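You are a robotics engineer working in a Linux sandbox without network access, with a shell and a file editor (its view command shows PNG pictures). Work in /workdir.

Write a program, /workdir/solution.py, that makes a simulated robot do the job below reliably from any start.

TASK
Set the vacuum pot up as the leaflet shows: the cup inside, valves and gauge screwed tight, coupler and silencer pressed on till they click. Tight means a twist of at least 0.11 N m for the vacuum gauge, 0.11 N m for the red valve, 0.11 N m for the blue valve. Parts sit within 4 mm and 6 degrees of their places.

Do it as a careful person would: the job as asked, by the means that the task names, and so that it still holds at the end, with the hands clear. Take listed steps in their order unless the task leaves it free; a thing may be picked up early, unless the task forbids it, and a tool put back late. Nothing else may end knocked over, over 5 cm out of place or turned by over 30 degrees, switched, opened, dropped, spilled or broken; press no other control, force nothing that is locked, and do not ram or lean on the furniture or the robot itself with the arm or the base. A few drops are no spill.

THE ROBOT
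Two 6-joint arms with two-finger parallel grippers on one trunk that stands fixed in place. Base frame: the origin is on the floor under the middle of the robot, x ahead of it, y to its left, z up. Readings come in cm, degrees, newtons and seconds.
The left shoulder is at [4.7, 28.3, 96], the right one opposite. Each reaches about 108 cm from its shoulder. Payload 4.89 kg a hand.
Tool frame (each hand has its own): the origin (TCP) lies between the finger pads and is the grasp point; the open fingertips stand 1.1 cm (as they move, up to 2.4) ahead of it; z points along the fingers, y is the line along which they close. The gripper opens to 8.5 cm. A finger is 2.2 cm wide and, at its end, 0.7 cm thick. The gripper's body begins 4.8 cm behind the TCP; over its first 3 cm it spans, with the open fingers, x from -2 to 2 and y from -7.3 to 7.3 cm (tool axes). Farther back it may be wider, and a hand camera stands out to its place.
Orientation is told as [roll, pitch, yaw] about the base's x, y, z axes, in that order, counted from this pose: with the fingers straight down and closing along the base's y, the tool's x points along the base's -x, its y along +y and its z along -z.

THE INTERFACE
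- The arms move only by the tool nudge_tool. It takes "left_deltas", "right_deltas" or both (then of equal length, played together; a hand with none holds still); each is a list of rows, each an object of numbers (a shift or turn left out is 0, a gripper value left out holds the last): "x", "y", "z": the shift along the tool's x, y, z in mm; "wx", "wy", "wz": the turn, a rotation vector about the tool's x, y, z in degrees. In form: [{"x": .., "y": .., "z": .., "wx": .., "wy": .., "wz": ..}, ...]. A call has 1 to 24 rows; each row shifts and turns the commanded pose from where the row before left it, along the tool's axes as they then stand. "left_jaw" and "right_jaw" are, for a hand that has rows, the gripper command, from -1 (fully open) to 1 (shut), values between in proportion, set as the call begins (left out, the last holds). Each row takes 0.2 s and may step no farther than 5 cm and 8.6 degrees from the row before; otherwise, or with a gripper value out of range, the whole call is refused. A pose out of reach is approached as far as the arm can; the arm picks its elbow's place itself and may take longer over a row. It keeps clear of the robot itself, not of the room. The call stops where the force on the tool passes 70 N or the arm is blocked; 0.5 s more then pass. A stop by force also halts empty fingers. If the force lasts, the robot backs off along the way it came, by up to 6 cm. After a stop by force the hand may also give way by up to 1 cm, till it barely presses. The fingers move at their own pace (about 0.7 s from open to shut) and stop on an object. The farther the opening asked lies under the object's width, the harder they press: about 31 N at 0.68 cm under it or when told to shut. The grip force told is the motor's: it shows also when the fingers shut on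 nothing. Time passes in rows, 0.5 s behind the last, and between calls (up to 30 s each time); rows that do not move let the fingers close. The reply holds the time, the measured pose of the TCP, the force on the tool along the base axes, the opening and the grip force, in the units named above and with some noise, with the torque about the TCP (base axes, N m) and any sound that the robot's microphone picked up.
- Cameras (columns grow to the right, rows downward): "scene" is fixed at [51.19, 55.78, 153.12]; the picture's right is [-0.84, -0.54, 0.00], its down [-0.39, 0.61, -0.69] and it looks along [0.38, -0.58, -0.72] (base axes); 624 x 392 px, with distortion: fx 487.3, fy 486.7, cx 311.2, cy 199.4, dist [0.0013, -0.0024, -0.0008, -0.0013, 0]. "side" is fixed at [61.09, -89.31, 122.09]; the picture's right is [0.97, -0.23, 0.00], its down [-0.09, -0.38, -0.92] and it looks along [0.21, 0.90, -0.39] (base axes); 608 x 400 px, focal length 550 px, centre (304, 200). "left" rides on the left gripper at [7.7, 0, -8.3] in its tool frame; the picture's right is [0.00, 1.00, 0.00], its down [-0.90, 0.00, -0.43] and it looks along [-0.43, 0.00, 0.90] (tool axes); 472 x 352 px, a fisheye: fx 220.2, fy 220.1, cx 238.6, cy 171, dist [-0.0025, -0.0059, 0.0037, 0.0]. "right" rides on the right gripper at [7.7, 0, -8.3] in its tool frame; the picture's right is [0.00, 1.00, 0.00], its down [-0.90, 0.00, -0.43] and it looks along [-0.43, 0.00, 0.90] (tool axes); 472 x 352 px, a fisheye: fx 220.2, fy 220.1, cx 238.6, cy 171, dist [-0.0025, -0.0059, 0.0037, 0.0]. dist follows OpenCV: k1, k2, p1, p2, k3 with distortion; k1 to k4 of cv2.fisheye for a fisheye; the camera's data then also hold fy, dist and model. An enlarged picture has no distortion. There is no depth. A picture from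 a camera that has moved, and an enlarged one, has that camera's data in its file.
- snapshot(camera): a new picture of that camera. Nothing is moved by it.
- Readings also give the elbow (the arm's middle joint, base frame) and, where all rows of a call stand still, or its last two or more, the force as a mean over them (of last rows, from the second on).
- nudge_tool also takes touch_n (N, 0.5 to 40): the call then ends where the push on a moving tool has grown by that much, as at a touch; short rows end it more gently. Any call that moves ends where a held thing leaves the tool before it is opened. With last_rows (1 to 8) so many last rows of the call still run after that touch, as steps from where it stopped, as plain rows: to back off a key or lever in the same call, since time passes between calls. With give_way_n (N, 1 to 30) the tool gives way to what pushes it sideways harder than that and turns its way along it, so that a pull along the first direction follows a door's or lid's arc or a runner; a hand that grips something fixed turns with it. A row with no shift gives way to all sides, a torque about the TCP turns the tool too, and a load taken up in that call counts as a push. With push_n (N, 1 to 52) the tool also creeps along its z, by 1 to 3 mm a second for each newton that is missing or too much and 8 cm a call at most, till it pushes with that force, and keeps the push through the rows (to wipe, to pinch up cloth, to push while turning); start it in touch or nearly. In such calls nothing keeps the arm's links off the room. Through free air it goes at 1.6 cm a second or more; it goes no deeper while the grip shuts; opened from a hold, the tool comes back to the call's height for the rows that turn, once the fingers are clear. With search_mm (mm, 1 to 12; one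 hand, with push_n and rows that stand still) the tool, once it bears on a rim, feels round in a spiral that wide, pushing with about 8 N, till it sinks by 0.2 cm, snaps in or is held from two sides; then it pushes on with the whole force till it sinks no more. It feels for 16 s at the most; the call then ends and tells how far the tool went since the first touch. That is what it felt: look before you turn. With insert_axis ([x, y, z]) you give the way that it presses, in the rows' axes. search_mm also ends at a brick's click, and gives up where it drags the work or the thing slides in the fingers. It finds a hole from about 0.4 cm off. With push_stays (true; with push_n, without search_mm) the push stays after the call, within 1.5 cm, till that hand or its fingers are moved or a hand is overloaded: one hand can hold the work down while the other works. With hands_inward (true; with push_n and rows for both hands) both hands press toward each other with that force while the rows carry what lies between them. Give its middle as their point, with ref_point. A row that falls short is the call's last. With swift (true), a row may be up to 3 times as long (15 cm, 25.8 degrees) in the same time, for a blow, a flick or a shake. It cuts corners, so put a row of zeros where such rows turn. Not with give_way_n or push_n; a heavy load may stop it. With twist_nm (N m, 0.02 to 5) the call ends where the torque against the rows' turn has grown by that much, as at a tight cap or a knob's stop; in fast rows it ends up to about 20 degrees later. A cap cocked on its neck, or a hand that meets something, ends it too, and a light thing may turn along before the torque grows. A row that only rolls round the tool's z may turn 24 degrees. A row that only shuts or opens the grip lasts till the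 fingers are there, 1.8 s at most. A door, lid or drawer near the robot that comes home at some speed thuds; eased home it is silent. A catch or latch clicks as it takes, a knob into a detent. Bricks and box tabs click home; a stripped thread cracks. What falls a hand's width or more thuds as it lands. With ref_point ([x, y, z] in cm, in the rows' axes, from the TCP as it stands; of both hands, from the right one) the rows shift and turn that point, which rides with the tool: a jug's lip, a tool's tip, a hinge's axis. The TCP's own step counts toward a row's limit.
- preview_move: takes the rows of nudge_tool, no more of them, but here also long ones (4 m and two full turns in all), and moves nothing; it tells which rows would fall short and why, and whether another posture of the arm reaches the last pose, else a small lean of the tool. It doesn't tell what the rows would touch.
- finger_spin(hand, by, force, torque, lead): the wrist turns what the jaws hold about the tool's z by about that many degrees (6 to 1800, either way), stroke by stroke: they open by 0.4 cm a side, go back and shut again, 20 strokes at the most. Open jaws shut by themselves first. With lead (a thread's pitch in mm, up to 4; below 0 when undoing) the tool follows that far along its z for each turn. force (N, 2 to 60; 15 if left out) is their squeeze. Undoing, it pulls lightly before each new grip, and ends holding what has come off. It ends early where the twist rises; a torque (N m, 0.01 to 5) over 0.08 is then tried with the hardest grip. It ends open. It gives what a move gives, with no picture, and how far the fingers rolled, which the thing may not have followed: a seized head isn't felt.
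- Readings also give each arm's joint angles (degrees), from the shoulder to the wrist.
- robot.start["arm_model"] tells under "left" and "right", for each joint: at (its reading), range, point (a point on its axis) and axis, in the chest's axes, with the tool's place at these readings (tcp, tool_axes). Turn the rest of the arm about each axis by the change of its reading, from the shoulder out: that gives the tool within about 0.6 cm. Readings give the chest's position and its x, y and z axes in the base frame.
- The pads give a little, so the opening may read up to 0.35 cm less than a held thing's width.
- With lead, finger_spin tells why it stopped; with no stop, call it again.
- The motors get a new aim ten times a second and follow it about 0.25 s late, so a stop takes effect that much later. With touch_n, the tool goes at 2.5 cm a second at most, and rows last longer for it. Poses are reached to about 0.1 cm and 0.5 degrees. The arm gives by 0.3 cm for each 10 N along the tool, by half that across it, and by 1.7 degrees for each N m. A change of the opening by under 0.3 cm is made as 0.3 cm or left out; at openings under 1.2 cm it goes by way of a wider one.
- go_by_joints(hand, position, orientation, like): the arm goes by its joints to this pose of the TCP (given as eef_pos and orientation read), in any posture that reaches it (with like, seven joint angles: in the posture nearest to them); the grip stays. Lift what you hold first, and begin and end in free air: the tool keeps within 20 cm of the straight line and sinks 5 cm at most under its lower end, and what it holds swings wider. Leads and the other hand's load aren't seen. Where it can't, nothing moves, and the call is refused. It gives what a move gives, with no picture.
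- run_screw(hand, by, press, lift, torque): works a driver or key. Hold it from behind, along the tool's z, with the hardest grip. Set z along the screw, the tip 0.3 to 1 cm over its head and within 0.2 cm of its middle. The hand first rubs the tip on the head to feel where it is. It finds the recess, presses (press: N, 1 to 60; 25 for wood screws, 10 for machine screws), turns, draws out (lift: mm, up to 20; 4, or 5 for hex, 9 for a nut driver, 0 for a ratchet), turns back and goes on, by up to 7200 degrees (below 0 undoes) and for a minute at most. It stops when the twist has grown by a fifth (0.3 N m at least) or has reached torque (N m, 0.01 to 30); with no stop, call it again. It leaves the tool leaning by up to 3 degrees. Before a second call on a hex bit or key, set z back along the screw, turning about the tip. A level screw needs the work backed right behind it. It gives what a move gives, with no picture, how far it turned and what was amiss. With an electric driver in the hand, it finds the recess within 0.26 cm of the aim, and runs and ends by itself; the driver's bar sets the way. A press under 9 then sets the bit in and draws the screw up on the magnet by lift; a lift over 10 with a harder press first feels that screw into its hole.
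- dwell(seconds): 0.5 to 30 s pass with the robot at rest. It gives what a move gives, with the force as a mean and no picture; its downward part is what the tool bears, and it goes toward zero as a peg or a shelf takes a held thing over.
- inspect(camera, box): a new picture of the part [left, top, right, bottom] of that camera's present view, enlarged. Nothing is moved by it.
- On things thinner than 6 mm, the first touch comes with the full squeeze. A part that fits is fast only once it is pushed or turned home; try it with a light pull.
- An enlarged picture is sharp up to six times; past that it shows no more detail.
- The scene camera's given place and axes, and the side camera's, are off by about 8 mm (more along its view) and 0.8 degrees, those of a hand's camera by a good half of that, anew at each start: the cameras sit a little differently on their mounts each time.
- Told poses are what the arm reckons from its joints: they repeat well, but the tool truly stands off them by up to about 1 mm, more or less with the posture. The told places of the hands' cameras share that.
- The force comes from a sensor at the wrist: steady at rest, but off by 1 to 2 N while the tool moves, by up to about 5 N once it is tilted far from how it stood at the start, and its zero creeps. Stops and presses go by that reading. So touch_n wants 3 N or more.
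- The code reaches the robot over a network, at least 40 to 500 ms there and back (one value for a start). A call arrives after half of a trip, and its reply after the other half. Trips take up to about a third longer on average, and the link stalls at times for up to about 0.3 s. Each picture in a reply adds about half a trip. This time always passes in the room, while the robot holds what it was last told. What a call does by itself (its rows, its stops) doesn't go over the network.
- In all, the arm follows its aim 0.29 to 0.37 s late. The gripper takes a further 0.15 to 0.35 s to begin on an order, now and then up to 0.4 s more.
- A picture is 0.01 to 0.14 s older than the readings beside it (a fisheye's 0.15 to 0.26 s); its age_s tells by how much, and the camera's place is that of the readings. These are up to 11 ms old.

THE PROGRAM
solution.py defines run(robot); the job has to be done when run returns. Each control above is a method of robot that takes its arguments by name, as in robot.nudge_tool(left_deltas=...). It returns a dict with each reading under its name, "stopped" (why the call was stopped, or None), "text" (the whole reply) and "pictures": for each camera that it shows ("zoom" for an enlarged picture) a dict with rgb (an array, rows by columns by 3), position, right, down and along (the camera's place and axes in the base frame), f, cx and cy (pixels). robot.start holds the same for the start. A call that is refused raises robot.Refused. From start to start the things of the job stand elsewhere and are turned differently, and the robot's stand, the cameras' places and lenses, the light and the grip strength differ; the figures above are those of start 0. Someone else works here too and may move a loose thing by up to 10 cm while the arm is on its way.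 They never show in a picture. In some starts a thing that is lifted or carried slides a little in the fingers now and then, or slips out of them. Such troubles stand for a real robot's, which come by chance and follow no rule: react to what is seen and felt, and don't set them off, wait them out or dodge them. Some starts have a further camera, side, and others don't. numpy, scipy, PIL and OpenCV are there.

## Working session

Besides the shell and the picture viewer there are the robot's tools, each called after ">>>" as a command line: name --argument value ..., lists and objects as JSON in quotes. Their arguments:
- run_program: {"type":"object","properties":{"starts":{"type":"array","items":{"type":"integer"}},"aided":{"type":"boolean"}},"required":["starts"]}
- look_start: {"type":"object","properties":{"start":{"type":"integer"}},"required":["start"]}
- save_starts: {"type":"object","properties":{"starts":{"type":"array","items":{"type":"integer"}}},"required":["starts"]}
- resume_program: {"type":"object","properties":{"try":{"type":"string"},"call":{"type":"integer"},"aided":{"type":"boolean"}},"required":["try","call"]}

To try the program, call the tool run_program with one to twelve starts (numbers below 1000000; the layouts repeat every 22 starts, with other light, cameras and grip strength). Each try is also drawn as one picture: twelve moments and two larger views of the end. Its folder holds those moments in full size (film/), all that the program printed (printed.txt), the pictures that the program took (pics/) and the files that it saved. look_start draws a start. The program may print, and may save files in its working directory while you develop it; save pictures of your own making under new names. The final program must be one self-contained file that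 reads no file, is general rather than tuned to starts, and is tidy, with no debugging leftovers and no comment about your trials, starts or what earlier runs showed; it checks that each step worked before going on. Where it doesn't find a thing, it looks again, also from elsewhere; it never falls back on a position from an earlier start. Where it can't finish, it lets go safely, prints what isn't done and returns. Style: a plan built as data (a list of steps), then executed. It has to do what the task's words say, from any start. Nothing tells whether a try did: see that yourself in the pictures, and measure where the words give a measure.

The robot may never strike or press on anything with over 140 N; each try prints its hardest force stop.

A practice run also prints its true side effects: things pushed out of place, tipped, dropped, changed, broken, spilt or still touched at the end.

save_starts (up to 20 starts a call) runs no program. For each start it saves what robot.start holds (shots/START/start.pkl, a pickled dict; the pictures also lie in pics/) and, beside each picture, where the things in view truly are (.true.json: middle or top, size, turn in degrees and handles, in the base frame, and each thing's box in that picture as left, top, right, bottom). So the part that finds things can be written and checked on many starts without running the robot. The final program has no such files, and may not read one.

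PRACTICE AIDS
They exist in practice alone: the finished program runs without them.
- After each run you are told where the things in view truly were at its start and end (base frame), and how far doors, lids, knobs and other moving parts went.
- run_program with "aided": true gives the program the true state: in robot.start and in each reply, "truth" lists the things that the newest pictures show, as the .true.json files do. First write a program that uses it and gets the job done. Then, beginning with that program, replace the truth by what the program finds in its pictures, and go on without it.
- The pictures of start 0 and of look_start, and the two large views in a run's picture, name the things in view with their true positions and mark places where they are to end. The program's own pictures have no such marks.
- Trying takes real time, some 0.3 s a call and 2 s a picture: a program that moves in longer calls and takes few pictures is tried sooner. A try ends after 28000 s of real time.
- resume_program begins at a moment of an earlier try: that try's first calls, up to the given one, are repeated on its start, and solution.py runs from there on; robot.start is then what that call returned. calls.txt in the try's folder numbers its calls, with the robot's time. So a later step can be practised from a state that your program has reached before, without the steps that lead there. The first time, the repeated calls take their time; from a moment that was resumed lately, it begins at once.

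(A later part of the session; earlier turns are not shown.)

```bash
cd /workdir && cat src/g_plan.py
```

```text
# ---------------------------------------------------------------- planning holds and ways

@dataclass(frozen=True)
class Grip:
    """How a part is pinched. band: the stretch of its axis that the pads may bear on. levels: where on
    that axis the fingertips aim. leans: angles between fingers and axis. offsets: how far beside the
    axis the pinch is. bulge: corners that stick out of the round. squeeze: the opening asked."""
    width: float
    band: tuple
    levels: tuple
    leans: tuple = (0, 20, 35, 45, 55, 65, 75, 85)
    bites: tuple = (0.0, 0.15, 0.3, 0.45, 0.6, 0.8)
    offsets: tuple = (0.0,)
    bulge: tuple = ()
    squeeze: float = 0.0
    pace: float = 3.0


VALVE_GRIP = Grip(2.2, (0.3, 4.2), (1.4, 2.0, 2.6), bulge=((1.68, 0.52, 0), (1.68, -0.52, 0)))
GRIPS = {
    "cup": Grip(5.72, (3.5, 6.0), (4.3, 4.9, 5.3), (0, 10, 17, 24), (0.3,), squeeze=5.33, pace=2.0),
    "gasket": Grip(1.7, (0.1, 1.8), (0.4, 0.6, 0.8), (0, 12, 22, 32), (0.2,), offsets=(-7.83, 7.83)),
    "lid": Grip(2.4, (1.4, 3.4), (1.9, 2.2, 2.5), (0, 12, 24, 35), (0.3,)),
    "gauge": Grip(5.0, (3.6, 5.4), (3.6, 4.1, 4.6), bites=(0.3, 0.8)),
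    "red valve": VALVE_GRIP,
    "blue valve": VALVE_GRIP,
    "silencer": Grip(1.75, (0.0, 1.35), (0.2, 0.5, 0.8, 1.0, 1.2)),
    "coupler": Grip(2.02, (0.1, 2.3), (0.4, 0.8, 1.2, 1.5)),
}
BACK_OFF = 4.0


@dataclass
class Hold:
    """tool: the hand's pose in the part's frame. chord: how much of the part's axis the pads cover."""
    name: str
    tool: Pose
    width: float
    chord: float
    opening: float = 0.0


@dataclass
class Transfer:
    arm: Arm
    hold: Hold
    target: Pose
    cost: float


@lru_cache
def hand_points(opening):
    """Points on the hand in the tool frame, and how much room each of them needs."""
    groups = []
    for piece, (spacing, need) in zip(fingers(opening).pieces, np.repeat([(0.35, 0), (0.7, 0.05), (1.2, 0.2)], 2, 0)):
        points = [face[0] for face in piece.skin(lambda _: 0.25 / spacing ** 2)]
        groups.append((FINGER_FRAME(np.vstack(points + [edge[0] for edge in piece.edges(spacing=spacing)])), need))
    for piece in HAND_BODY.pieces:
        groups.append((np.vstack([face[0] for face in piece.skin(lambda _: 0.25)] + [piece.hull]), 0.5))
    return joined([(points, np.full(len(points), need)) for points, need in groups])


def room(scene, arm, tool, opening, without=(), load=None):
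    """How much room is to spare round the hand, and round what it holds (cm)."""
    points, needs = hand_points(round(opening, 1))
    points = np.vstack([tool(points), arm.bulk(tool)])
    if load:
        points = np.vstack([points, (tool @ load.tool.inverse())(SHAPES[load.name].hull)])
    needs = np.r_[needs, np.full(len(points) - len(needs), 0.3)]
    beside = np.minimum(gap(points, scene.solids(*without)), scene.table.clutter_gap(points))
    above = points[:, 2] - scene.table.height
    return min((beside - needs).min(), 4 * ((above - needs).min() - 0.12))


def holds(name, pose, leans):
    """The ways to pinch a part from above."""
    grip = GRIPS[name]
    around = pose.R.T @ axes(pose.axis, UP if abs(pose.axis[2]) < 0.9 else X)
    band = np.arange(*grip.band, 0.05)[:, None] * UP
    for lean, azimuth, flip in product(leans, range(0, 360, 15), (1, -1)):
        radial = around @ heading(azimuth)
        z, y = -UP * math.cos(math.radians(lean)) - radial * math.sin(math.radians(lean)), flip * np.cross(UP, radial)
        if between(pose.R @ z, -UP) > 56 or abs(pose.R[2] @ y) > 0.45 or (lean == 0 and flip < 0):
            continue
        sides = [grip.width / 2, -grip.width / 2] + [y @ corner for corner in grip.bulge]
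        width, R = max(sides) - min(sides), np.column_stack([np.cross(y, z), y, z])
        for level, bite, offset in product(grip.levels, grip.bites, grip.offsets):
            tool = Pose(level * UP + (offset + (max(sides) + min(sides)) / 2) * y - (tip_depth(width) - bite) * z, R)
            along = tool.local(band)
            covered_ = (np.abs(along[:, 0]) < PAD_HALF - 0.1) & (along[:, 2] < tip_depth(width) - 0.15)
            if covered_.sum() * 0.05 > 0.6:
                yield Hold(name, tool, width, covered_.sum() * 0.05)


def strain(arm, tool, rise):
    """The cost of taking a pose and rising from it; endless where the arm can't."""
    slack = min(arm.slack(tool), arm.slack(tool.shifted(rise * UP)))
    if slack < 0.8:
        return math.inf
    return 0.15 * max(0, 4 - slack) + between(tool.axis, -UP) / 200 + abs(arm.roll(tool)) / 500


def approach_room(scene, arm, tool, opening, without=()):
    spare = GAP_CAP
    for back in (0, 1.2, 2.5, BACK_OFF):
        spare = min(spare, room(scene, arm, tool.shifted(-back * tool.axis), opening, without))
        if spare < 0:
            break
    return spare


def pick_cost(scene, arm, hold):
    """Chooses the hold's opening, and tells what the lack of room costs."""
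    tool, costs = scene.poses[hold.name] @ hold.tool, []
    if room(scene, arm, tool, hold.width, [hold.name]) < 0:
        return math.inf
    for side in (0.6, 0.35):
        spare = approach_room(scene, arm, tool, hold.width + 2 * side)
        costs.append((3 * max(0, 0.5 - spare) if spare > 0.05 else math.inf, hold.width + 2 * side))
        if spare >= 0.35:
            break
    cost, hold.opening = min(costs)
    return cost


def best_target(scene, arm, hold, targets):
    """Of (pose, cost) pairs for the held part: the one that is best to put it down at, and its whole cost."""
    rise = 9.5 if hold.name == "cup" else 3.0
    options = [(cost + strain(arm, target @ hold.tool, rise), target) for target, cost in targets]
    best = (math.inf, None)
    for cost, target in sorted(options, key=lambda option: option[0])[:30]:
        if cost >= best[0]:
            break
        tool = target @ hold.tool
        spare = min(approach_room(scene, arm, tool, hold.opening, [hold.name]),
                    *(room(scene, arm, tool.shifted(up * UP), hold.width, [hold.name]) for up in (0, 2.5)))
        if spare > 0.05:
            best = min(best, (cost + 2 * max(0, 0.7 - spare), target), key=lambda option: option[0])
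    return best


def plan_transfer(scene, arms, name, targets, leans=None):
    """The best arm, hold and target for taking a part to one of targets(arm); None if there is none."""
    pose = scene.poses[name]
    options = [(0.6 * max(0, 1.8 - hold.chord) + strain(arm, pose @ hold.tool, 2.5), arm, replace(hold))
               for hold in holds(name, pose, leans or GRIPS[name].leans) for arm in arms]
    places, found = {arm: targets(arm) for arm in arms}, []
    for cost, arm, hold in sorted(options, key=lambda option: option[0]):
        best = min([transfer.cost for transfer in found], default=math.inf)
        if cost >= best or len(found) >= 30:
            break
        cost += pick_cost(scene, arm, hold)
        if cost < best:
            placing, target = best_target(scene, arm, hold, places[arm])
            if target:
                found.append(Transfer(arm, hold, target, cost + placing))
    return min(found, key=lambda transfer: transfer.cost, default=None)


def seat_targets(scene, arm, name):
    """The part on its seat, turned every way; a lid is best with no stud far from the arm."""
    seat, now = scene.seat(name), scene.poses[name]
    for spin in range(-180, 180, 15):
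        target = Pose(seat, axes(UP, turn(UP * spin) @ now.R[:, 0] if now.axis[2] > 0.7 else heading(spin)))
        cost = abs(spin) / 300 if now.axis[2] > 0.7 else 0.0
        if name == "lid":
            cost += 0.25 * (max(span(target(stud), arm.base) for stud in STUDS.values()) - span(seat, arm.base) - 2)
        if name != "cup" or abs(spin) <= 75:
            yield target, cost


def spare_targets(scene, arm, name, shun):
    """The part at rest on free spots of the table, away from the points shun, with its top toward the arm."""
    shape, now, table = SHAPES[name], scene.poses[name], scene.table
    rest = min(LOOKS[name].rests, key=lambda rest: abs(rest[0] - min(between(now.axis, UP), 100)))
    spots = table.points[::4, ::4].reshape(-1, 3)
    taken = np.vstack([shun] + [pose(solid.spots) for solid, pose in scene.solids(name)]
                      + [pose(solid.hull) for solid, pose in scene.solids(name)])
    free = np.minimum(cKDTree(taken[:, :2]).query(spots[:, :2])[0], table.at(table.to_clutter, spots) - 4)
    free = np.minimum(free, table.at(table.to_edge, spots) - 1) - shape.radius
    reach = np.linalg.norm(flat(spots - arm.base), axis=1)
    costs = (0.3 * np.maximum(0, 5 - free) + 0.1 * np.maximum(0, reach - 80)
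             + 0.01 * np.linalg.norm(flat(spots - now.p), axis=1))
    for k in [k for k in np.argsort(costs) if free[k] > 1][:6]:
        for spin in range(-180, 180, 30):
            axis = attitude(rest, bearing(arm.base - spots[k]) + spin)[:, 2]
            R = turn(UP * (bearing(axis) - bearing(now.axis) if rest[0] else spin)) @ now.R
            R = turn(unit(np.cross(R[:, 2], axis)) * between(R[:, 2], axis)) @ R
            yield Pose(rested(shape, R, shape.middle, spots[k]), R), costs[k] + abs(spin) / 200


def within_reach(arm, pose):
    for _ in range(30):
        if not -50 < arm.slack(pose) < 1.0:
            break
        pose = pose.shifted(-0.7 * arm.outward(pose.p))
    return pose


def plan_way(scene, arm, goal, load=None):
    """The stops of the lowest way to a pose that keeps clear of everything."""
    def spare(pose):
        return room(scene, arm, pose, arm.opening, [load.name] if load else (), load)

    start, ways = arm.aim, []
    wanted = min(1.5, 0.8 * spare(start), 0.8 * spare(goal))
    for rise in (None, *range(0, 25, 3)):
        level = max(start.p[2], goal.p[2]) + (rise or 0)
        corners = [] if rise is None else [within_reach(arm, end.at_height(level)) for end in (start, goal)]
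        poses = arm.route(corners + [goal], step=1.5, swing=6)
        if min(map(arm.slack, poses)) < min(0.3, arm.slack(start)):
            continue
        spares = [spare(pose) - min(1.5, wanted + 0.25 * min(span(pose.p, start.p), span(pose.p, goal.p)))
                  for pose in poses]
        ways.append((min(spares), corners + [goal]))
        if min(spares) >= 0:
            break
    lack, stops = max(ways, key=lambda way: way[0], default=(-math.inf, None))
    if lack < -0.8:
        raise Trouble("there is no clear way for the arm")
    return stops


def plan_looks(scene, arm, name, variant=0):
    """Two tool poses from which the hand's camera sees a thing well, and from different sides."""
    shape, pose = SHAPES[name], scene.poses[name]
    middle, options = pose(shape.middle), []
    distance = 21 if shape.radius < 5 else 28
    spots = pose(shape.spots + 0.05 * shape.normals)[::6]
    for swing, dip in product(range(-100 + 12 * (variant % 2), 101, 25), (76, 63, 50, 37)):
        ahead = heading(bearing(middle - arm.base) + swing)
        along = ahead * math.cos(math.radians(dip)) - UP * math.sin(math.radians(dip))
        tool = Pose(middle - distance * along, axes(along, np.cross(UP, ahead))) @ CAMERA.inverse()
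        if arm.slack(tool) > 1 and room(scene, arm, tool, FULL_OPENING) > 1.5:
            seen = in_sight(spots, middle - distance * along, scene.solids(name)).mean()
            options.append((seen - abs(swing) / 700 - abs(dip - 58 + 12 * (variant // 2)) / 200, along, tool))
    pairs = [(a[0] + b[0] - abs(between(a[1], b[1]) - 45) / 60, a[2], b[2]) for a, b in combinations(options, 2)]
    if not pairs:
        raise Trouble(f"there is no place to look at the {name} from")
    return sorted(max(pairs, key=lambda pair: pair[0])[1:], key=lambda tool: np.linalg.norm(tool.p - arm.aim.p))


def stud_slack(scene, arm, shift):
    """The least reach left for upright work above the studs, with the pot shifted."""
    return min(arm.slack(arm.leaning(scene.poses["lid"](stud) + shift + 12 * UP, 0)) for stud in STUDS.values())


def plan_slide(scene, arms):
    """Where to slide the pot so that an arm can work straight down on all studs.

    Gives that arm, the points that the pot's middle passes, and the loose parts that lie in the way."""
    table, start = scene.table, scene.poses["pot"].p
    outlines = {name: cKDTree(scene.poses[name](np.vstack([SHAPES[name].hull, SHAPES[name].spots]))[:, :2])
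                for name in scene.loose + ["board"] if name in scene.poses}
    options = []
    for shift in ([x, y, 0] for x in range(-24, 3, 1) for y in range(-36, 37, 2)):
        end = start + shift
        slack, arm = max(((stud_slack(scene, arm, shift), arm) for arm in arms), key=lambda pair: pair[0])
        if slack < 1 or table.at(table.to_edge, end) < 9:
            continue
        track = np.linspace(start, end, 25)
        gaps = {name: outline.query(track[:, :2])[0] - 7.4 for name, outline in outlines.items()}
        gaps["clutter"] = table.at(table.to_clutter, track) - 9
        blocked = [name for name, along in gaps.items() if along.min() < min(0.9, along[0] - 0.05)]
        if set(blocked) <= set(scene.loose):
            crowding = sum(max(0, 5 - gaps[name][-1]) + max(0, 16 - span(end, scene.poses[name](7 * UP)))
                           for name in scene.loose if name not in blocked)
            cost = 0.04 * np.linalg.norm(shift) + 0.3 * max(0, 3 - slack) + 0.12 * crowding + 2.5 * len(blocked)
            options.append((cost, arm, track, blocked))
    if not options:
        raise Trouble("there is no free place for the pot within reach")
    return min(options, key=lambda option: option[0])[1:]
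```

```bash
cd /workdir && cat src/h_work.py src/i_steps.py
```

```text
# ---------------------------------------------------------------- the robot at work

USUAL_TABLE_HEIGHT = 75.0
SURVEY_HEIGHT = 104.0
SURVEY_ROWS = {"left": (7, 22, 37), "right": (-7, -21, -35)}
SURVEY_SHIFTS = ((77, 0), (82, 7), (69, -7))
TIGHT_NM = 0.17
PRESS_FORCES = (14, 24, 34, 44)


class Blocked(Trouble):
    """No hold was found for a part."""


class Worker:
    """Looks, moves and hands parts about, and keeps the scene up to date."""

    def __init__(self, robot):
        self.link = Link(robot)
        self.arms = [Arm(self.link, side) for side in SIDES]
        self.scene = Scene(Table(USUAL_TABLE_HEIGHT, [], []))
        self.views, self.surveys, self.looks = {}, 0, 0
        self.held = self.source = None

    # ---- moving

    def load(self, arm):
        return self.held.hold if self.held and self.held.arm is arm else None

    def check_load(self, arm):
        hold = self.load(arm)
        if hold and arm.opening < hold.width - 0.9:
            self.held = None
            raise Trouble(f"the {hold.name} slipped out of the fingers")

    def move(self, arm, *stops, **options):
        """A move that is to end where it was sent."""
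        reply = arm.go(*stops, rest=2, **options)
        self.check_load(arm)
        if np.linalg.norm(arm.pose.p - stops[-1].p) > 0.6:
            raise Trouble(f"the {arm.side} arm fell short: {reply['stopped'] or 'out of reach'}")

    def travel(self, arm, goal, opening=None):
        for other in self.arms:
            if other is not arm and span(other.pose.p, other.parking.p) > 3:
                self.move(other, *plan_way(self.scene, other, other.parking, self.load(other)))
        if opening is not None and opening < arm.opening - 0.2:
            arm.grip(opening)
        hold = self.load(arm)
        self.move(arm, *plan_way(self.scene, arm, goal, hold), step=GRIPS[hold.name].pace if hold else 4.5)
        if opening is not None and opening > arm.opening + 0.2:
            arm.grip(opening)

    def feel(self, arm, goal, force, pace=0.2):
        """Moves slowly to a pose; tells whether something was touched on the way."""
        reply = arm.go(goal, step=pace, touch_n=force)
        self.check_load(arm)
        return bool(reply["stopped"])

    def back_off(self, arm):
        self.move(arm, arm.aim.shifted(-BACK_OFF * arm.aim.axis), step=1.5)

    def park(self):
        for arm in self.arms:
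            self.move(arm, *plan_way(self.scene, arm, arm.parking, self.load(arm)))

    # ---- looking

    def get_ready(self, arm):
        """Learns how the hand's camera sits and how it renders colours."""
        best = (0.0, arm.mount)
        for x, y in ((66, 0.5), (74, 0.2), (58, 0.7)):
            self.travel(arm, Pose([x, y * arm.base[1], SURVEY_HEIGHT], FINGERS_DOWN), FULL_OPENING)
            arm.cast = arm.cast + colour_cast(enlarge(arm, [82, y * arm.base[1], self.scene.table.height], 16))
            best = max(best, (calibrate(arm), arm.mount), key=lambda pair: pair[0])
            if best[0] > 0.7:
                break
        arm.mount = best[1]

    def overview(self):
        """Pictures of the whole table from above; each time from somewhat different places."""
        x, sideways = SURVEY_SHIFTS[self.surveys % len(SURVEY_SHIFTS)]
        self.surveys += 1
        views = []
        for arm in sorted(self.arms, key=lambda arm: -span(arm.pose.p, arm.parking.p)):
            for y in SURVEY_ROWS[arm.side]:
                spot = within_reach(arm, Pose([x, y + sideways, SURVEY_HEIGHT], FINGERS_DOWN))
                self.travel(arm, spot, FULL_OPENING)
                views += [enlarge(arm, [ahead, spot.p[1], self.scene.table.height], 16) for ahead in (69, 90)]
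        return views

    def survey(self):
        self.scene.update(self.overview())

    def touch_table(self, views):
        """The height of the table top, felt with the fingertips at a bare spot."""
        table = Table(USUAL_TABLE_HEIGHT, views, [])
        reach = np.min([np.linalg.norm(flat(table.points - arm.base), axis=2) for arm in self.arms], 0)
        merit = np.minimum(table.bare, 8) - 0.02 * reach - 9 * (reach > 82)
        spot = table.points.reshape(-1, 3)[merit.argmax()]
        arm = min(self.arms, key=lambda arm: span(arm.base, spot))
        self.travel(arm, Pose(spot + 16 * UP, FINGERS_DOWN), 0.0)
        if not self.feel(arm, arm.aim.shifted(-26 * UP), 3, pace=0.4):
            raise Trouble("the table was not found")
        self.move(arm, arm.aim.shifted(0.6 * UP))
        self.feel(arm, arm.aim.shifted(-1.2 * UP), 3, pace=0.08)
        height = arm.pose.p[2] - tip_depth(arm.opening)
        self.move(arm, arm.aim.shifted(16 * UP))
        return height

    def glance(self, arm, name, pose=None):
        shape = SHAPES[name]
        return enlarge(arm, (pose or self.scene.poses[name])(shape.middle), min(shape.radius + 1.6, 11))

    def examine(self, arm, name, *along):
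        """Takes close pictures of a thing, and of others along with it; tells whether the thing was seen."""
        scene, names = self.scene, (*along, name)
        shots = []
        for tool in plan_looks(scene, arm, name, self.looks % 4):
            self.travel(arm, tool, FULL_OPENING)
            shots.append([self.glance(arm, each) for each in names])
        for each, views in zip(names, map(list, zip(*shots))):
            seen = scene.refit(each, scene.poses[each], views, thorough=each == name)
            believed = seen.worth >= LOOKS[each].sure and self.all_agree(each, seen, views)
            if believed:
                scene.put(each, seen.pose)
                self.views[each] = views
        self.looks += not believed
        return believed

    def all_agree(self, name, seen, views):
        """Whether no single view speaks against a sighting."""
        fits = [Fit(SHAPES[name], seen.pose, [view], self.scene.solids(name), STEADY) for view in views]
        return not any(fit.denied(0.55 * seen.worth) for fit in fits)

    def find(self, *names):
        for _ in range(3):
            if all(name in self.scene.poses for name in names):
                return
            self.survey()
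        missing = [name for name in names if name not in self.scene.poses]
        if missing:
            raise Trouble(f"the {missing[0]} is not to be seen")

    def locate(self, arm, name):
        """Finds a thing's exact pose, and that of small parts which lie close to it."""
        scene = self.scene
        near = [other for other in scene.loose if name in scene.loose and other != name and SHAPES[other].radius < 5
                and span(scene.poses[other].p, scene.poses[name].p) < 8 and SHAPES[name].radius < 5]
        if not self.examine(arm, name, *near):
            raise Trouble(f"the {name} is not where it was")

    def confirm(self, arm, name):
        """A last look at a thing from where the hand now is, which also betters its pose."""
        scene, hold = self.scene, self.load(arm)
        others = scene.solids(name, hold and hold.name)
        held = [(SHAPES[hold.name], arm.pose @ hold.tool.inverse())] if hold else []
        shape, pose, view = SHAPES[name], scene.poses[name], self.glance(arm, name)
        if Fit(shape, pose, [view], others, STEADY, held=held).denied(0.75 * LOOKS[name].sure):
            raise Trouble(f"the {name} has moved")
        scene.put(name, Fit(shape, pose, self.views[name] + [view], others, STEADY, held=held).sighting(FINE).pose)

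    def look_in_hand(self, arm):
        """Corrects the hold by where the part is seen between the fingers; tells by how much (cm)."""
        hold = self.load(arm)
        shape, guess = SHAPES[hold.name], arm.pose @ hold.tool.inverse()
        fit = Fit(shape, guess, [self.glance(arm, hold.name, guess)], self.scene.solids(hold.name),
                  IN_HAND, axes(guess.axis, arm.pose.R[:, 1]))
        seen = fit.sighting()
        if seen.worth < 0.7 * LOOKS[hold.name].sure:
            return 0.0
        hold.tool = seen.pose.inverse() @ arm.pose
        return max(np.linalg.norm(seen.pose.p - guess.p), between(seen.pose.axis, guess.axis) / 12)

    # ---- handling

    def pick(self, transfer):
        scene, arm, hold = self.scene, transfer.arm, transfer.hold
        before = scene.poses[hold.name]
        tool = before @ hold.tool
        self.travel(arm, tool.shifted(-BACK_OFF * tool.axis), hold.opening)
        self.confirm(arm, hold.name)
        now = scene.poses[hold.name]
        tip = turn(unit(np.cross(before.axis, now.axis)) * between(before.axis, now.axis))
        tool = Pose(now.p, tip @ before.R) @ hold.tool
        self.move(arm, tool.shifted(-2.5 * tool.axis))
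        if self.feel(arm, tool, 5, pace=0.35):
            self.move(arm, arm.aim.shifted(-0.1 * tool.axis))
        if np.linalg.norm(arm.pose.p - tool.p) > 0.45:
            raise Trouble(f"the fingers met something on their way to the {hold.name}")
        arm.play([arm.aim], opening=GRIPS[hold.name].squeeze)
        arm.play([arm.aim] * 2)
        if not hold.width - 0.55 < arm.opening < hold.width + 0.35 or arm.read("gripper_force") < 1:
            arm.grip(hold.opening)
            raise Trouble(f"the fingers did not get hold of the {hold.name}")
        sunk = (arm.pose.p - tool.p) @ tool.axis
        hold.tool = Pose(hold.tool.p + sunk * hold.tool.axis, hold.tool.R)
        self.held, self.source = transfer, arm.pose @ hold.tool.inverse()
        self.move(arm, arm.aim.shifted(2.5 * UP), step=1.0)

    def release(self, arm):
        hold = self.load(arm)
        self.scene.poses[hold.name], self.held = arm.pose @ hold.tool.inverse(), None
        arm.grip(hold.opening)
        self.back_off(arm)

    def set_down(self, arm, pose):
        """Lowers the held part till it bears, and lets go."""
        hold = self.load(arm)
        self.travel(arm, (pose @ hold.tool).shifted(2 * UP))
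        self.look_in_hand(arm)
        tool = pose @ hold.tool
        self.move(arm, tool.shifted(1.2 * UP))
        self.feel(arm, tool.shifted(-0.6 * UP), 4)
        self.release(arm)

    def set_aside(self, name, shun=np.zeros((0, 3))):
        """Moves a loose part to a free spot where it is easy to take."""
        def plan(arms):
            upright = self.scene.poses[name].axis[2] > 0.7
            leans = (0, 15, 30) if upright else (60, 75, 90, 105, 120, 150, 165, 180)
            transfer = plan_transfer(self.scene, arms, name,
                                     lambda arm: list(spare_targets(self.scene, arm, name, shun)), leans)
            if not transfer:
                raise Blocked(f"the {name} can't be taken where it lies")
            return transfer

        arm = plan(self.arms).arm
        self.locate(arm, name)
        transfer = plan([arm])
        self.pick(transfer)
        self.set_down(arm, transfer.target)

    def make_room(self, name):
        """Sets a part aside that can't be taken straight to its seat, or else its nearest neighbour."""
        poses = self.scene.poses
        for other in sorted(self.scene.loose, key=lambda other: span(poses[other].p, poses[name].p)):
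            if span(poses[other].p, poses[name].p) < 9 + SHAPES[other].radius:
                try:
                    return self.set_aside(other, poses[name](SHAPES[name].hull))
                except Blocked:
                    continue
        raise Trouble(f"the {name} can't be taken where it lies")

    def insert(self, arm, target):
        """Lowers the held part onto its seat; tells whether it went down all the way."""
        scene, hold = self.scene, self.load(arm)
        seat = SEATS[hold.name]

        def tool():
            return Pose(scene.seat(hold.name), target.R) @ hold.tool

        def short():
            return arm.pose.p[2] - tool().p[2] > 0.5 * min(seat.lead, 0.8)

        self.travel(arm, tool().shifted((seat.lead + 1.8) * UP))
        self.confirm(arm, seat.on)
        for _ in range(3):
            slid = self.look_in_hand(arm)
            if slid > 0.4:
                target = best_target(scene, arm, hold, [(Pose(target.p, turn(UP * spin) @ target.R), abs(spin) / 100)
                                                        for spin in range(-180, 180, 15)])[1] or target
                self.travel(arm, tool().shifted((seat.lead + 1.8) * UP))
            else:
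                break
        self.move(arm, tool().shifted((seat.lead + 0.6) * UP), step=1.0)
        touched = self.feel(arm, tool().shifted(-0.5 * UP), seat.touch)
        if touched and short():
            down = [float(n) for n in -arm.aim.R[2]]
            arm.play([arm.aim] * 3, push_n=8, search_mm=4, insert_axis=down)
            self.check_load(arm)
        if touched and not short():
            return True
        self.move(arm, arm.pose.at_height(tool().p[2] + seat.lead + 1.8), step=1.0)
        return False

    def recover(self):
        """After a trouble: puts back what is held, frees the hands and looks at the table anew."""
        self.let_go()
        self.survey()

    def let_go(self):
        for arm in self.arms:
            arm.aim = arm.pose
            try:
                if self.load(arm):
                    self.set_down(arm, self.source)
                elif room(self.scene, arm, arm.pose, arm.opening) < 1.0:
                    self.back_off(arm)
            except Trouble as trouble:
                print(f"While letting go: {trouble}.")
                if self.load(arm):
                    self.feel(arm, arm.aim.at_height(self.scene.table.height), 4, pace=0.4)
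                    self.release(arm)


# ---------------------------------------------------------------- the steps of the job

def look_round(worker, _):
    """Sets up the cameras, feels the table's height and finds the things."""
    for arm in worker.arms:
        worker.get_ready(arm)
    views = worker.overview()
    worker.scene.table.height = worker.touch_table(views)
    worker.scene.update(views)


def check_seated(worker, arm, name):
    """Looks whether a part sits on its seat, and books it as mounted or loose."""
    scene, base = worker.scene, SEATS[name].on
    if name not in scene.mounted:
        scene.mounted.append(name)
    along = [base] if base == "lid" or base in VALVES else []
    for _ in range(2):
        before = dict(scene.poses)
        if worker.examine(arm, name, *along):
            if name in STACK:
                scene.poses.update({other: before[other] for other in scene.mounted if other != name})
            if scene.seated(name):
                return True
            scene.poses.update({other: before[other] for other in (*along, name)})
    scene.mounted.remove(name)
    return False


def seat(worker, name):
    """Takes a part to its seat."""
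    scene, base = worker.scene, SEATS[name].on

    def plan(arms):
        return plan_transfer(scene, arms, name, lambda arm: list(seat_targets(scene, arm, name)))

    if name in scene.mounted:
        return
    worker.find(name, base, "board")
    nearest = min(worker.arms, key=lambda arm: span(arm.base, scene.seat(name)))
    if span(scene.poses[name].p, scene.seat(name)) < 0.8 and check_seated(worker, nearest, name):
        return
    transfer = plan(worker.arms)
    if not transfer:
        worker.make_room(name)
        raise Trouble(f"the {name} had to be moved first")
    arm = transfer.arm
    worker.locate(arm, base)
    worker.locate(arm, name)
    transfer = plan([arm])
    if not transfer:
        worker.make_room(name)
        raise Trouble(f"the {name} had to be moved first")
    worker.pick(transfer)
    worker.link.clicked = False
    if not any(worker.insert(arm, transfer.target) for _ in range(3)):
        raise Trouble(f"the {name} does not go onto its seat")
    worker.release(arm)
    if not check_seated(worker, arm, name):
        raise Trouble(f"the {name} does not sit right")


def draw_near(worker, _):
    """Slides the closed pot by its knob to where an arm can work straight down on the studs."""
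    scene = worker.scene
    if max(stud_slack(scene, arm, 0) for arm in worker.arms) > 0.5:
        return
    arm, track, blocked = plan_slide(scene, worker.arms)
    for name in blocked:
        worker.set_aside(name, np.vstack([point + 8 * circle(12) for point in track]))
    worker.locate(arm, "lid")
    arm, track, blocked = plan_slide(scene, [arm])
    lid, shift = scene.poses["lid"], track[-1] - track[0]
    options = []
    for hold in holds("lid", lid, (0, 12, 24, 35, 45)):
        tool = lid @ hold.tool
        options.append((sum(strain(arm, tool.shifted(part * shift), 2.5) for part in (0, 0.5, 1))
                        + 0.6 * max(0, 1.8 - hold.chord), hold))
    options = [(cost + pick_cost(scene, arm, hold), hold) for cost, hold in sorted(options, key=lambda o: o[0])[:20]]
    cost, hold = min(options, key=lambda option: option[0])
    if blocked or cost == math.inf:
        raise Trouble("the pot can't be slid")
    tool = lid @ hold.tool
    worker.travel(arm, tool.shifted(-BACK_OFF * tool.axis), hold.opening)
    worker.confirm(arm, "lid")
    if worker.feel(arm, tool, 5, pace=0.35) or abs(arm.grip(0) - hold.width) > 0.4:
        arm.grip(hold.opening)
        raise Trouble("the fingers did not get hold of the lid's knob")
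    arm.go(tool.shifted(shift + 0.4 * unit(shift)), step=0.5, touch_n=25)
    arm.go(arm.aim.shifted(-0.4 * unit(shift)), step=0.1, rest=2)
    scene.put("lid", lid.shifted(flat(arm.pose.p - tool.p)))
    arm.grip(hold.opening)
    worker.back_off(arm)
    worker.locate(arm, "lid")
    if stud_slack(scene, arm, 0) < 0.3:
        raise Trouble("the pot did not come near enough")


def upright_tool(worker, point, opening, name):
    """An arm and a pose with the fingers straight down at a point."""
    options = [(strain(arm, tool, 1.0) + 2 * max(0, 1 - room(worker.scene, arm, tool, opening, [name])), arm, tool)
               for arm in worker.arms for spin in range(-90, 91, 15)
               for tool in [Pose(point, turn(UP * spin) @ arm.leaning(point, 0).R)]]
    cost, arm, tool = min(options, key=lambda option: option[0])
    if cost == math.inf:
        raise Trouble(f"the {name} is out of reach")
    return arm, tool


def tighten(worker, name):
    """Screws a fitting down on its stud until the twist is there."""
    scene = worker.scene
    if name in scene.home:
        return
    width, level = (5.0, 3.5) if name == "gauge" else (2.2, 3.8)
    arm, tool = upright_tool(worker, scene.seat(name) + UP * (level + tip_depth(width)), width + 1.2, name)
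    worker.travel(arm, within_reach(arm, tool.shifted(3.2 * UP)), width + 1.2)
    worker.move(arm, tool.shifted(2.2 * UP))
    if worker.feel(arm, tool, 5, pace=0.35):
        raise Trouble(f"the fingers met something on their way round the {name}")
    if abs(arm.grip(width - 0.3) - width) > 0.4:
        arm.grip(width + 1.2)
        raise Trouble(f"the fingers did not get hold of the {name}")
    firm = 0
    for _ in range(8):
        reply = worker.link.call("finger_spin", hand=arm.side, by=1440, force=15, torque=TIGHT_NM, lead=1.0)
        rolled = float(re.search(r"rolled: (-?[\d.]+)", reply["text"]).group(1))
        firm = firm + 1 if "twist" in (reply["stopped"] or "") and (not firm or rolled < 30) else 0
        if firm == 2:
            break
    arm.aim = arm.pose
    worker.move(arm, within_reach(arm, arm.aim.shifted(3.2 * UP)), step=1.5)
    scene.home.add(name)
    scene.poses[name] = Pose(scene.seat(name), scene.poses[name].R)
    if not check_seated(worker, arm, name) or firm < 2:
        scene.home.discard(name)
        raise Trouble(f"the {name} did not get tight")


def press(worker, name):
    """Presses a part down on its nipple with the shut fingers until it clicks."""
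    scene = worker.scene
    if name in scene.home:
        return
    top = scene.poses[name](UP * SHAPES[name].height)
    arm, tool = upright_tool(worker, top + UP * tip_depth(0), 0, name)
    worker.travel(arm, within_reach(arm, tool.shifted(2 * UP)), 0.0)
    worker.move(arm, tool.shifted(0.8 * UP))
    if not worker.feel(arm, tool.shifted(-0.5 * UP), 3):
        raise Trouble(f"the {name} was not felt under the fingers")
    for force in PRESS_FORCES:
        done = worker.link.clicked
        arm.play([arm.aim] * 3, push_n=force)
        if done:
            break
    worker.move(arm, within_reach(arm, arm.aim.shifted(2.5 * UP)), step=1.0)
    if not worker.link.clicked:
        raise Trouble(f"the {name} did not click")
    scene.home.add(name)
    if not check_seated(worker, arm, name):
        scene.home.discard(name)
        raise Trouble(f"the {name} does not sit right")


@dataclass(frozen=True)
class Step:
    """Steps of the same panel of the leaflet may be taken in any order."""
    panel: float
    part: str
    actions: tuple
    goal: str


PLAN = [
    Step(1, "pot", (look_round,), "the table looked over"),
    Step(2, "cup", (seat,), "the cup in the pot"),
    Step(3, "gasket", (seat,), "the gasket on the rim"),
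    Step(4, "lid", (seat,), "the lid in the gasket"),
    Step(4.5, "pot", (draw_near,), "the pot within reach"),
    Step(5, "blue valve", (seat, tighten), "the blue valve tight on the blue stud"),
    Step(5, "red valve", (seat, tighten), "the red valve tight on the red stud"),
    Step(5, "gauge", (seat, tighten), "the gauge tight on the black stud"),
    Step(6, "silencer", (seat, press), "the silencer clicked onto the blue valve"),
    Step(6, "coupler", (seat, press), "the coupler clicked onto the red valve"),
]
ATTEMPTS = 6


def next_step(worker, pending, failures):
    """Of the first open panel: the step that failed least, and of those the one with the farthest seat."""
    def rank(step):
        shared = sum(other.panel == step.panel for other in pending) > 1
        away = min(span(arm.base, worker.scene.seat(step.part)) for arm in worker.arms) if shared else 0
        return step.panel, failures[step], step.part == "gauge", -away

    first = min(step.panel for step in pending)
    return min((step for step in pending if step.panel == first), key=rank)


def run(robot):
    worker, pending, failures = Worker(robot), list(PLAN), Counter()
    troubled = False
    while pending and max(failures.values(), default=0) < ATTEMPTS:
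        step = next_step(worker, pending, failures)
        try:
            if troubled:
                worker.recover()
            for action in step.actions:
                action(worker, step.part)
            pending.remove(step)
            troubled = False
            print(f"Done: {step.goal}.")
        except (Trouble, robot.Refused) as trouble:
            failures[step] += 1
            troubled = True
            print(f"Trouble with {step.goal}: {trouble}.")
    try:
        worker.let_go()
        worker.park()
    except (Trouble, robot.Refused) as trouble:
        print(f"The arms could not be parked: {trouble}.")
    for step in pending:
        print(f"NOT DONE: {step.goal}.")
```

```bash
cd /workdir && cat dev/off.py dev/t4.py dev/t5.py dev/t6.py dev/lay.py; ls runs | tail -5; ls runs/018_start0 | head -20
```

```text
import glob, sys
exec(''.join(open(f).read() for f in sorted(glob.glob('/workdir/src/[a-y]_*.py'))))
import pickle, time
np.set_printoptions(suppress=True, linewidth=200, precision=3)
def load(f, mount=None):
    d = pickle.load(open(f, 'rb'))
    v = View(d['pic'], Pose(*d['tool']), d['opening'], d['mount'] if mount is None else mount, d.get('cast', np.zeros(3))); v.d = d; v.name = f.split('/')[-1][:-4]
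    return v
def ring(c, r, n=60, a0=0, a1=360):
    a = np.radians(a0 + (np.arange(n) + .5) * (a1 - a0) / n)
    return np.array(c) + r * np.stack([np.cos(a), np.sin(a), 0 * a], 1), np.stack([-np.sin(a), np.cos(a), 0 * a], 1)
def img(v, pts=(), gain=1.4, sc=1.0, col=(255, 255, 0), label=None):
    im = cv2.resize(np.clip(v.rgb * gain, 0, 255).astype(np.uint8), None, fx=sc, fy=sc, interpolation=cv2.INTER_CUBIC if sc > 1 else cv2.INTER_AREA)
    for P in pts:
        for p in (v.project(P) + .5) * sc - .5: cv2.circle(im, tuple(np.round(np.clip(p, -1e3, 1e4) * 16).astype(int)), 12, col, -1, cv2.LINE_AA, 4)
    cv2.putText(im, label or getattr(v, 'name', ''), (3, 12), 0, .42, (255, 255, 255))
    return im
def sheet(ims, out='/tmp/a.png', cols=3):
    h = max(i.shape[0] for i in ims); w = max(i.shape[1] for i in ims); rows = -(-len(ims) // cols)
    S = np.zeros((rows * h, cols * w, 3), np.uint8)
    for k, i in enumerate(ims): S[(k // cols) * h:(k // cols) * h + i.shape[0], (k % cols) * w:(k % cols) * w + i.shape[1]] = i
    cv2.imwrite(out, S[:, :, ::-1])
def plane(v, O, U, W, ru, rw, px, step=.5, gain=1.4):
    a = np.arange(ru[0], ru[1], px); b = np.arange(rw[0], rw[1], px)
    im = np.clip(sample(v.rgb, v.project(np.array(O, float) + a[None, :, None] * np.array(U) + b[:, None, None] * np.array(W))) * gain, 0, 255).astype(np.uint8); ov = im.copy()
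    for a in np.arange(np.ceil(ru[0] / step) * step, ru[1], step):
        x = int(round((a - ru[0]) / px)); cv2.line(ov, (x, 0), (x, im.shape[0]), (255, 255, 0), 1); cv2.putText(im, '%g' % round(a, 2), (x + 2, 10), 0, .35, (255, 255, 0))
    for a in np.arange(np.ceil(rw[0] / step) * step, rw[1], step):
        y = int(round((a - rw[0]) / px)); cv2.line(ov, (0, y), (im.shape[1], y), (255, 255, 0), 1); cv2.putText(im, '%g' % round(a, 2), (0, y - 2), 0, .35, (255, 255, 0))
    return cv2.addWeighted(im, .78, ov, .22, 0)
def runviews(n, pat='*'): return [load(f) for f in sorted(glob.glob(f'/workdir/runs/{n}*/v*{pat}.pkl'))]

NAMES = {'pot': 'vacuum pot', 'gasket': 'gasket', 'lid': 'pot lid', 'cup': 'silicone cup', 'gauge': 'vacuum gauge', 'red valve': 'red valve', 'blue valve': 'blue valve', 'silencer': 'silencer', 'coupler': 'hose coupler', 'board': 'fittings board'}
def views(n, run='006'):
    vs = runviews(f'{run}_start{n}'); m = {v.d['side']: v.d['mount'] for v in vs}
    for v in vs: v.remount(m[v.d['side']])
    if run == '006':
        for side in m:
            c = colour_cast([v for v in vs if v.d['side'] == side and v.name.endswith('sur')][1])
            for v in vs:
                if v.d['side'] == side: v.tints -= np.float32(c); v.cast = c
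    return vs
def drawn(v, shape, pose, others=(), crop=None, **kw):
    pts, _ = visible_edges(shape, pose, v, list(others) + [(fingers(round(v.opening, 1)), v.tool @ FINGER_FRAME)])
    return img(v, [pose(pts)] if len(pts) else [], **kw)
def boxmid(name, pose):
    h = SHAPES[name].hull; return pose((h.min(0) + h.max(0)) / 2)
def drawn(v, shape, pose, others=(), **kw):
    e = Fit(shape, pose, [v], list(others), np.ones(6)).cues()[1]
    return img(v, [pose(e[0][1])] if e else [], **kw)
from off import *
for n in map(int,sys.argv[1:]):
    vs=[v for v in views(n) if v.name.endswith('sur')]; T=vs[-1].d['truth']
    t0=time.time(); sc=Scene(Table(74.0,vs,[])); out=[]
    for name in LOOKS:
        if name=='cup': sc.table=Table(74.,vs,sc.solids())
        s=sc.search(name,vs); t=T[NAMES[name]]; c=np.array(t['centre'])
        if s.pose is None: out.append(name+' NONE'); continue
        sc.poses[name]=s.pose; e=np.linalg.norm(boxmid(name,s.pose)-c)
        out.append('%s e%.2f t%d %.2f+%.2f%s'%(name[:4],e,abs(between(s.pose.axis,UP)-t['tilt']),s.colour,s.outline,' BAD' if e>.5 else ''))
    print(n,vs[0].cast.round(2),vs[-1].cast.round(2),'%.0fs'%(time.time()-t0),' | '.join(out),flush=True)
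    table=Table(74.0,vs,sc.solids())
    im=np.zeros((180,280,3),np.uint8); im[table.to_edge>0]=80; im[table.bare>0]=(0,160,0); im[table.to_clutter==0]=(200,0,0); cv2.imwrite(f'/tmp/map{n}.png',im[::-1,::-1,::-1])
from off import *
import os
class FakeRobot:
    def __init__(s,n): s.start=pickle.load(open(f'/workdir/shots/{n}/start.pkl','rb'))
def scene_of(n):
    f=f'/tmp/scene{n}.pkl'
    if not os.path.exists(f):
        vs=[v for v in views(n) if v.name.endswith('sur')]; sc=Scene(Table(74.,[],[])); sc.update(vs); pickle.dump(sc,open(f,'wb'))
    return pickle.load(open(f,'rb'))
if __name__=='__main__':
  for n in map(int,sys.argv[1:]):
    sc=scene_of(n); link=Link(FakeRobot(n)); arms=[Arm(link,s) for s in SIDES]
    print('---',n,'missing',[k for k in LOOKS if k not in sc.poses])
    for name in ('cup','gasket','lid','slide','blue valve','red valve','gauge','silencer','coupler'):
        t0=time.time()
        if name=='slide':
            arm,track,blocked=plan_slide(sc,arms); print('slide',arm.side,track[0].round(0),(track[-1]-track[0]).round(0),blocked,'%.1fs'%(time.time()-t0))
            sc.put('lid',sc.poses['lid'].shifted(track[-1]-track[0])); continue
        if name not in sc.poses: continue
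        T=plan_transfer(sc,arms,name,lambda arm:list(seat_targets(sc,arm,name)))
        if T:
            a=sc.poses[name]@T.hold.tool; b=T.target@T.hold.tool
            print(name.ljust(10),T.arm.side[0],'cost %.2f chord %.1f w %.1f open %.1f tilt %d/%d roll %d/%d slack %.1f/%.1f room %.2f/%.2f'%(T.cost,T.hold.chord,T.hold.width,T.hold.opening,between(a.axis,-UP),between(b.axis,-UP),T.arm.roll(a),T.arm.roll(b),T.arm.slack(a),T.arm.slack(b),approach_room(sc,T.arm,a,T.hold.opening),approach_room(sc,T.arm,b,T.hold.opening,[name])),T.hold.tool.p.round(1),'%.1fs'%(time.time()-t0),flush=True)
        else: print(name,'NO PLAN','%.1fs'%(time.time()-t0),flush=True)
        sc.poses[name]=T.target if T else Pose(sc.seat(name)); sc.mounted.append(name)
from t5 import *
from collections import Counter
for a in sys.argv[1:]:
    n,name=a.split(':'); n=int(n); sc=scene_of(n); link=Link(FakeRobot(n)); arms=[Arm(link,s) for s in SIDES]
    if name not in ('cup','gasket','lid'):
        for k in ('cup','gasket','lid'): sc.poses[k]=Pose(sc.seat(k)); sc.mounted.append(k)
        arm,track,blocked=plan_slide(sc,arms); sc.put('lid',sc.poses['lid'].shifted(track[-1]-track[0]))
        for k in VALVES:
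            if name in ('silencer','coupler'): sc.poses[k]=Pose(sc.seat(k)); sc.mounted.append(k)
    P=sc.poses[name]; C=Counter(); print(a,P.p,P.axis)
    for h in holds(name,P,GRIPS[name].leans):
        t=P@h.tool
        for arm in arms:
            if strain(arm,t,2.5)==math.inf: C['reach']+=1; continue
            pts=t(hand_points(round(h.width,1))[0])
            if pts[:,2].min()<74.12: C['table']+=1; continue
            if pick_cost(sc,arm,h)==math.inf:
                pts=t(hand_points(round(h.width+.7,1))[0]); g={k:gap(pts,[(SHAPES[k],p)]).min() for k,p in sc.poses.items()}
                C['hit '+min(g,key=g.get)]+=1; continue
            if C['ok']+C['place']>30: C['more']+=1; continue
            C['ok' if best_target(sc,arm,h,list(seat_targets(sc,arm,name)))[1] else 'place']+=1
    print(dict(C))
from off import *
import json
def truth(n):
    T={}
    for f in glob.glob(f'/workdir/shots/{n}/pics/*.true.json'):
        for t in json.load(open(f))['things']: T[t['name']]=t
    return T
if __name__=='__main__':
  ims=[]
  B=dict(L=np.array([6,42.]),R=np.array([6,-42.]))
  for n in range(20):
    T=truth(n); im=np.full((55*4,90*4,3),255,np.uint8)
    P=lambda p:(int((45-p[1])*4),int((107-p[0])*4))
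    c=lambda k:np.array(T[k]['centre'][:2])
    pot=c('vacuum pot')
    for k,r,col in (('vacuum pot',8.1,(90,90,90)),('gasket',8.7,(230,100,0)),('pot lid',8.1,(0,180,180)),('silicone cup',2.8,(255,0,200)),('vacuum gauge',2.5,(0,0,0)),('red valve',2.2,(255,0,0)),('blue valve',2.2,(0,0,255)),('hose coupler',1.8,(120,120,120)),('silencer',1.5,(180,140,0))):
        if k in T: cv2.circle(im,P(c(k)),int(r*4),col,2 if r>3 else -1)
    b=T['fittings board']; u=heading(b['yaw'])[:2]; w=heading(b['yaw']+90)[:2]
    cv2.polylines(im,[np.array([P(c('fittings board')+s*14.5*u+t*2.5*w) for s,t in((1,1),(1,-1),(-1,-1),(-1,1))])],True,(140,90,50),2)
    for s in B.values():
        cv2.circle(im,P(s),int(86.5*4),(0,200,0),1)
    cv2.putText(im,str(n),(3,14),0,.5,(0,0,0)); cv2.rectangle(im,(0,0),im.shape[1::-1],(0,0,0)); ims.append(im)
  sheet(ims,cols=4)
014_start0
015_start0
016_start0
017_start0
018_start0
calls.txt
film
film.png
log.txt
pics
printed.txt
solution.py
```

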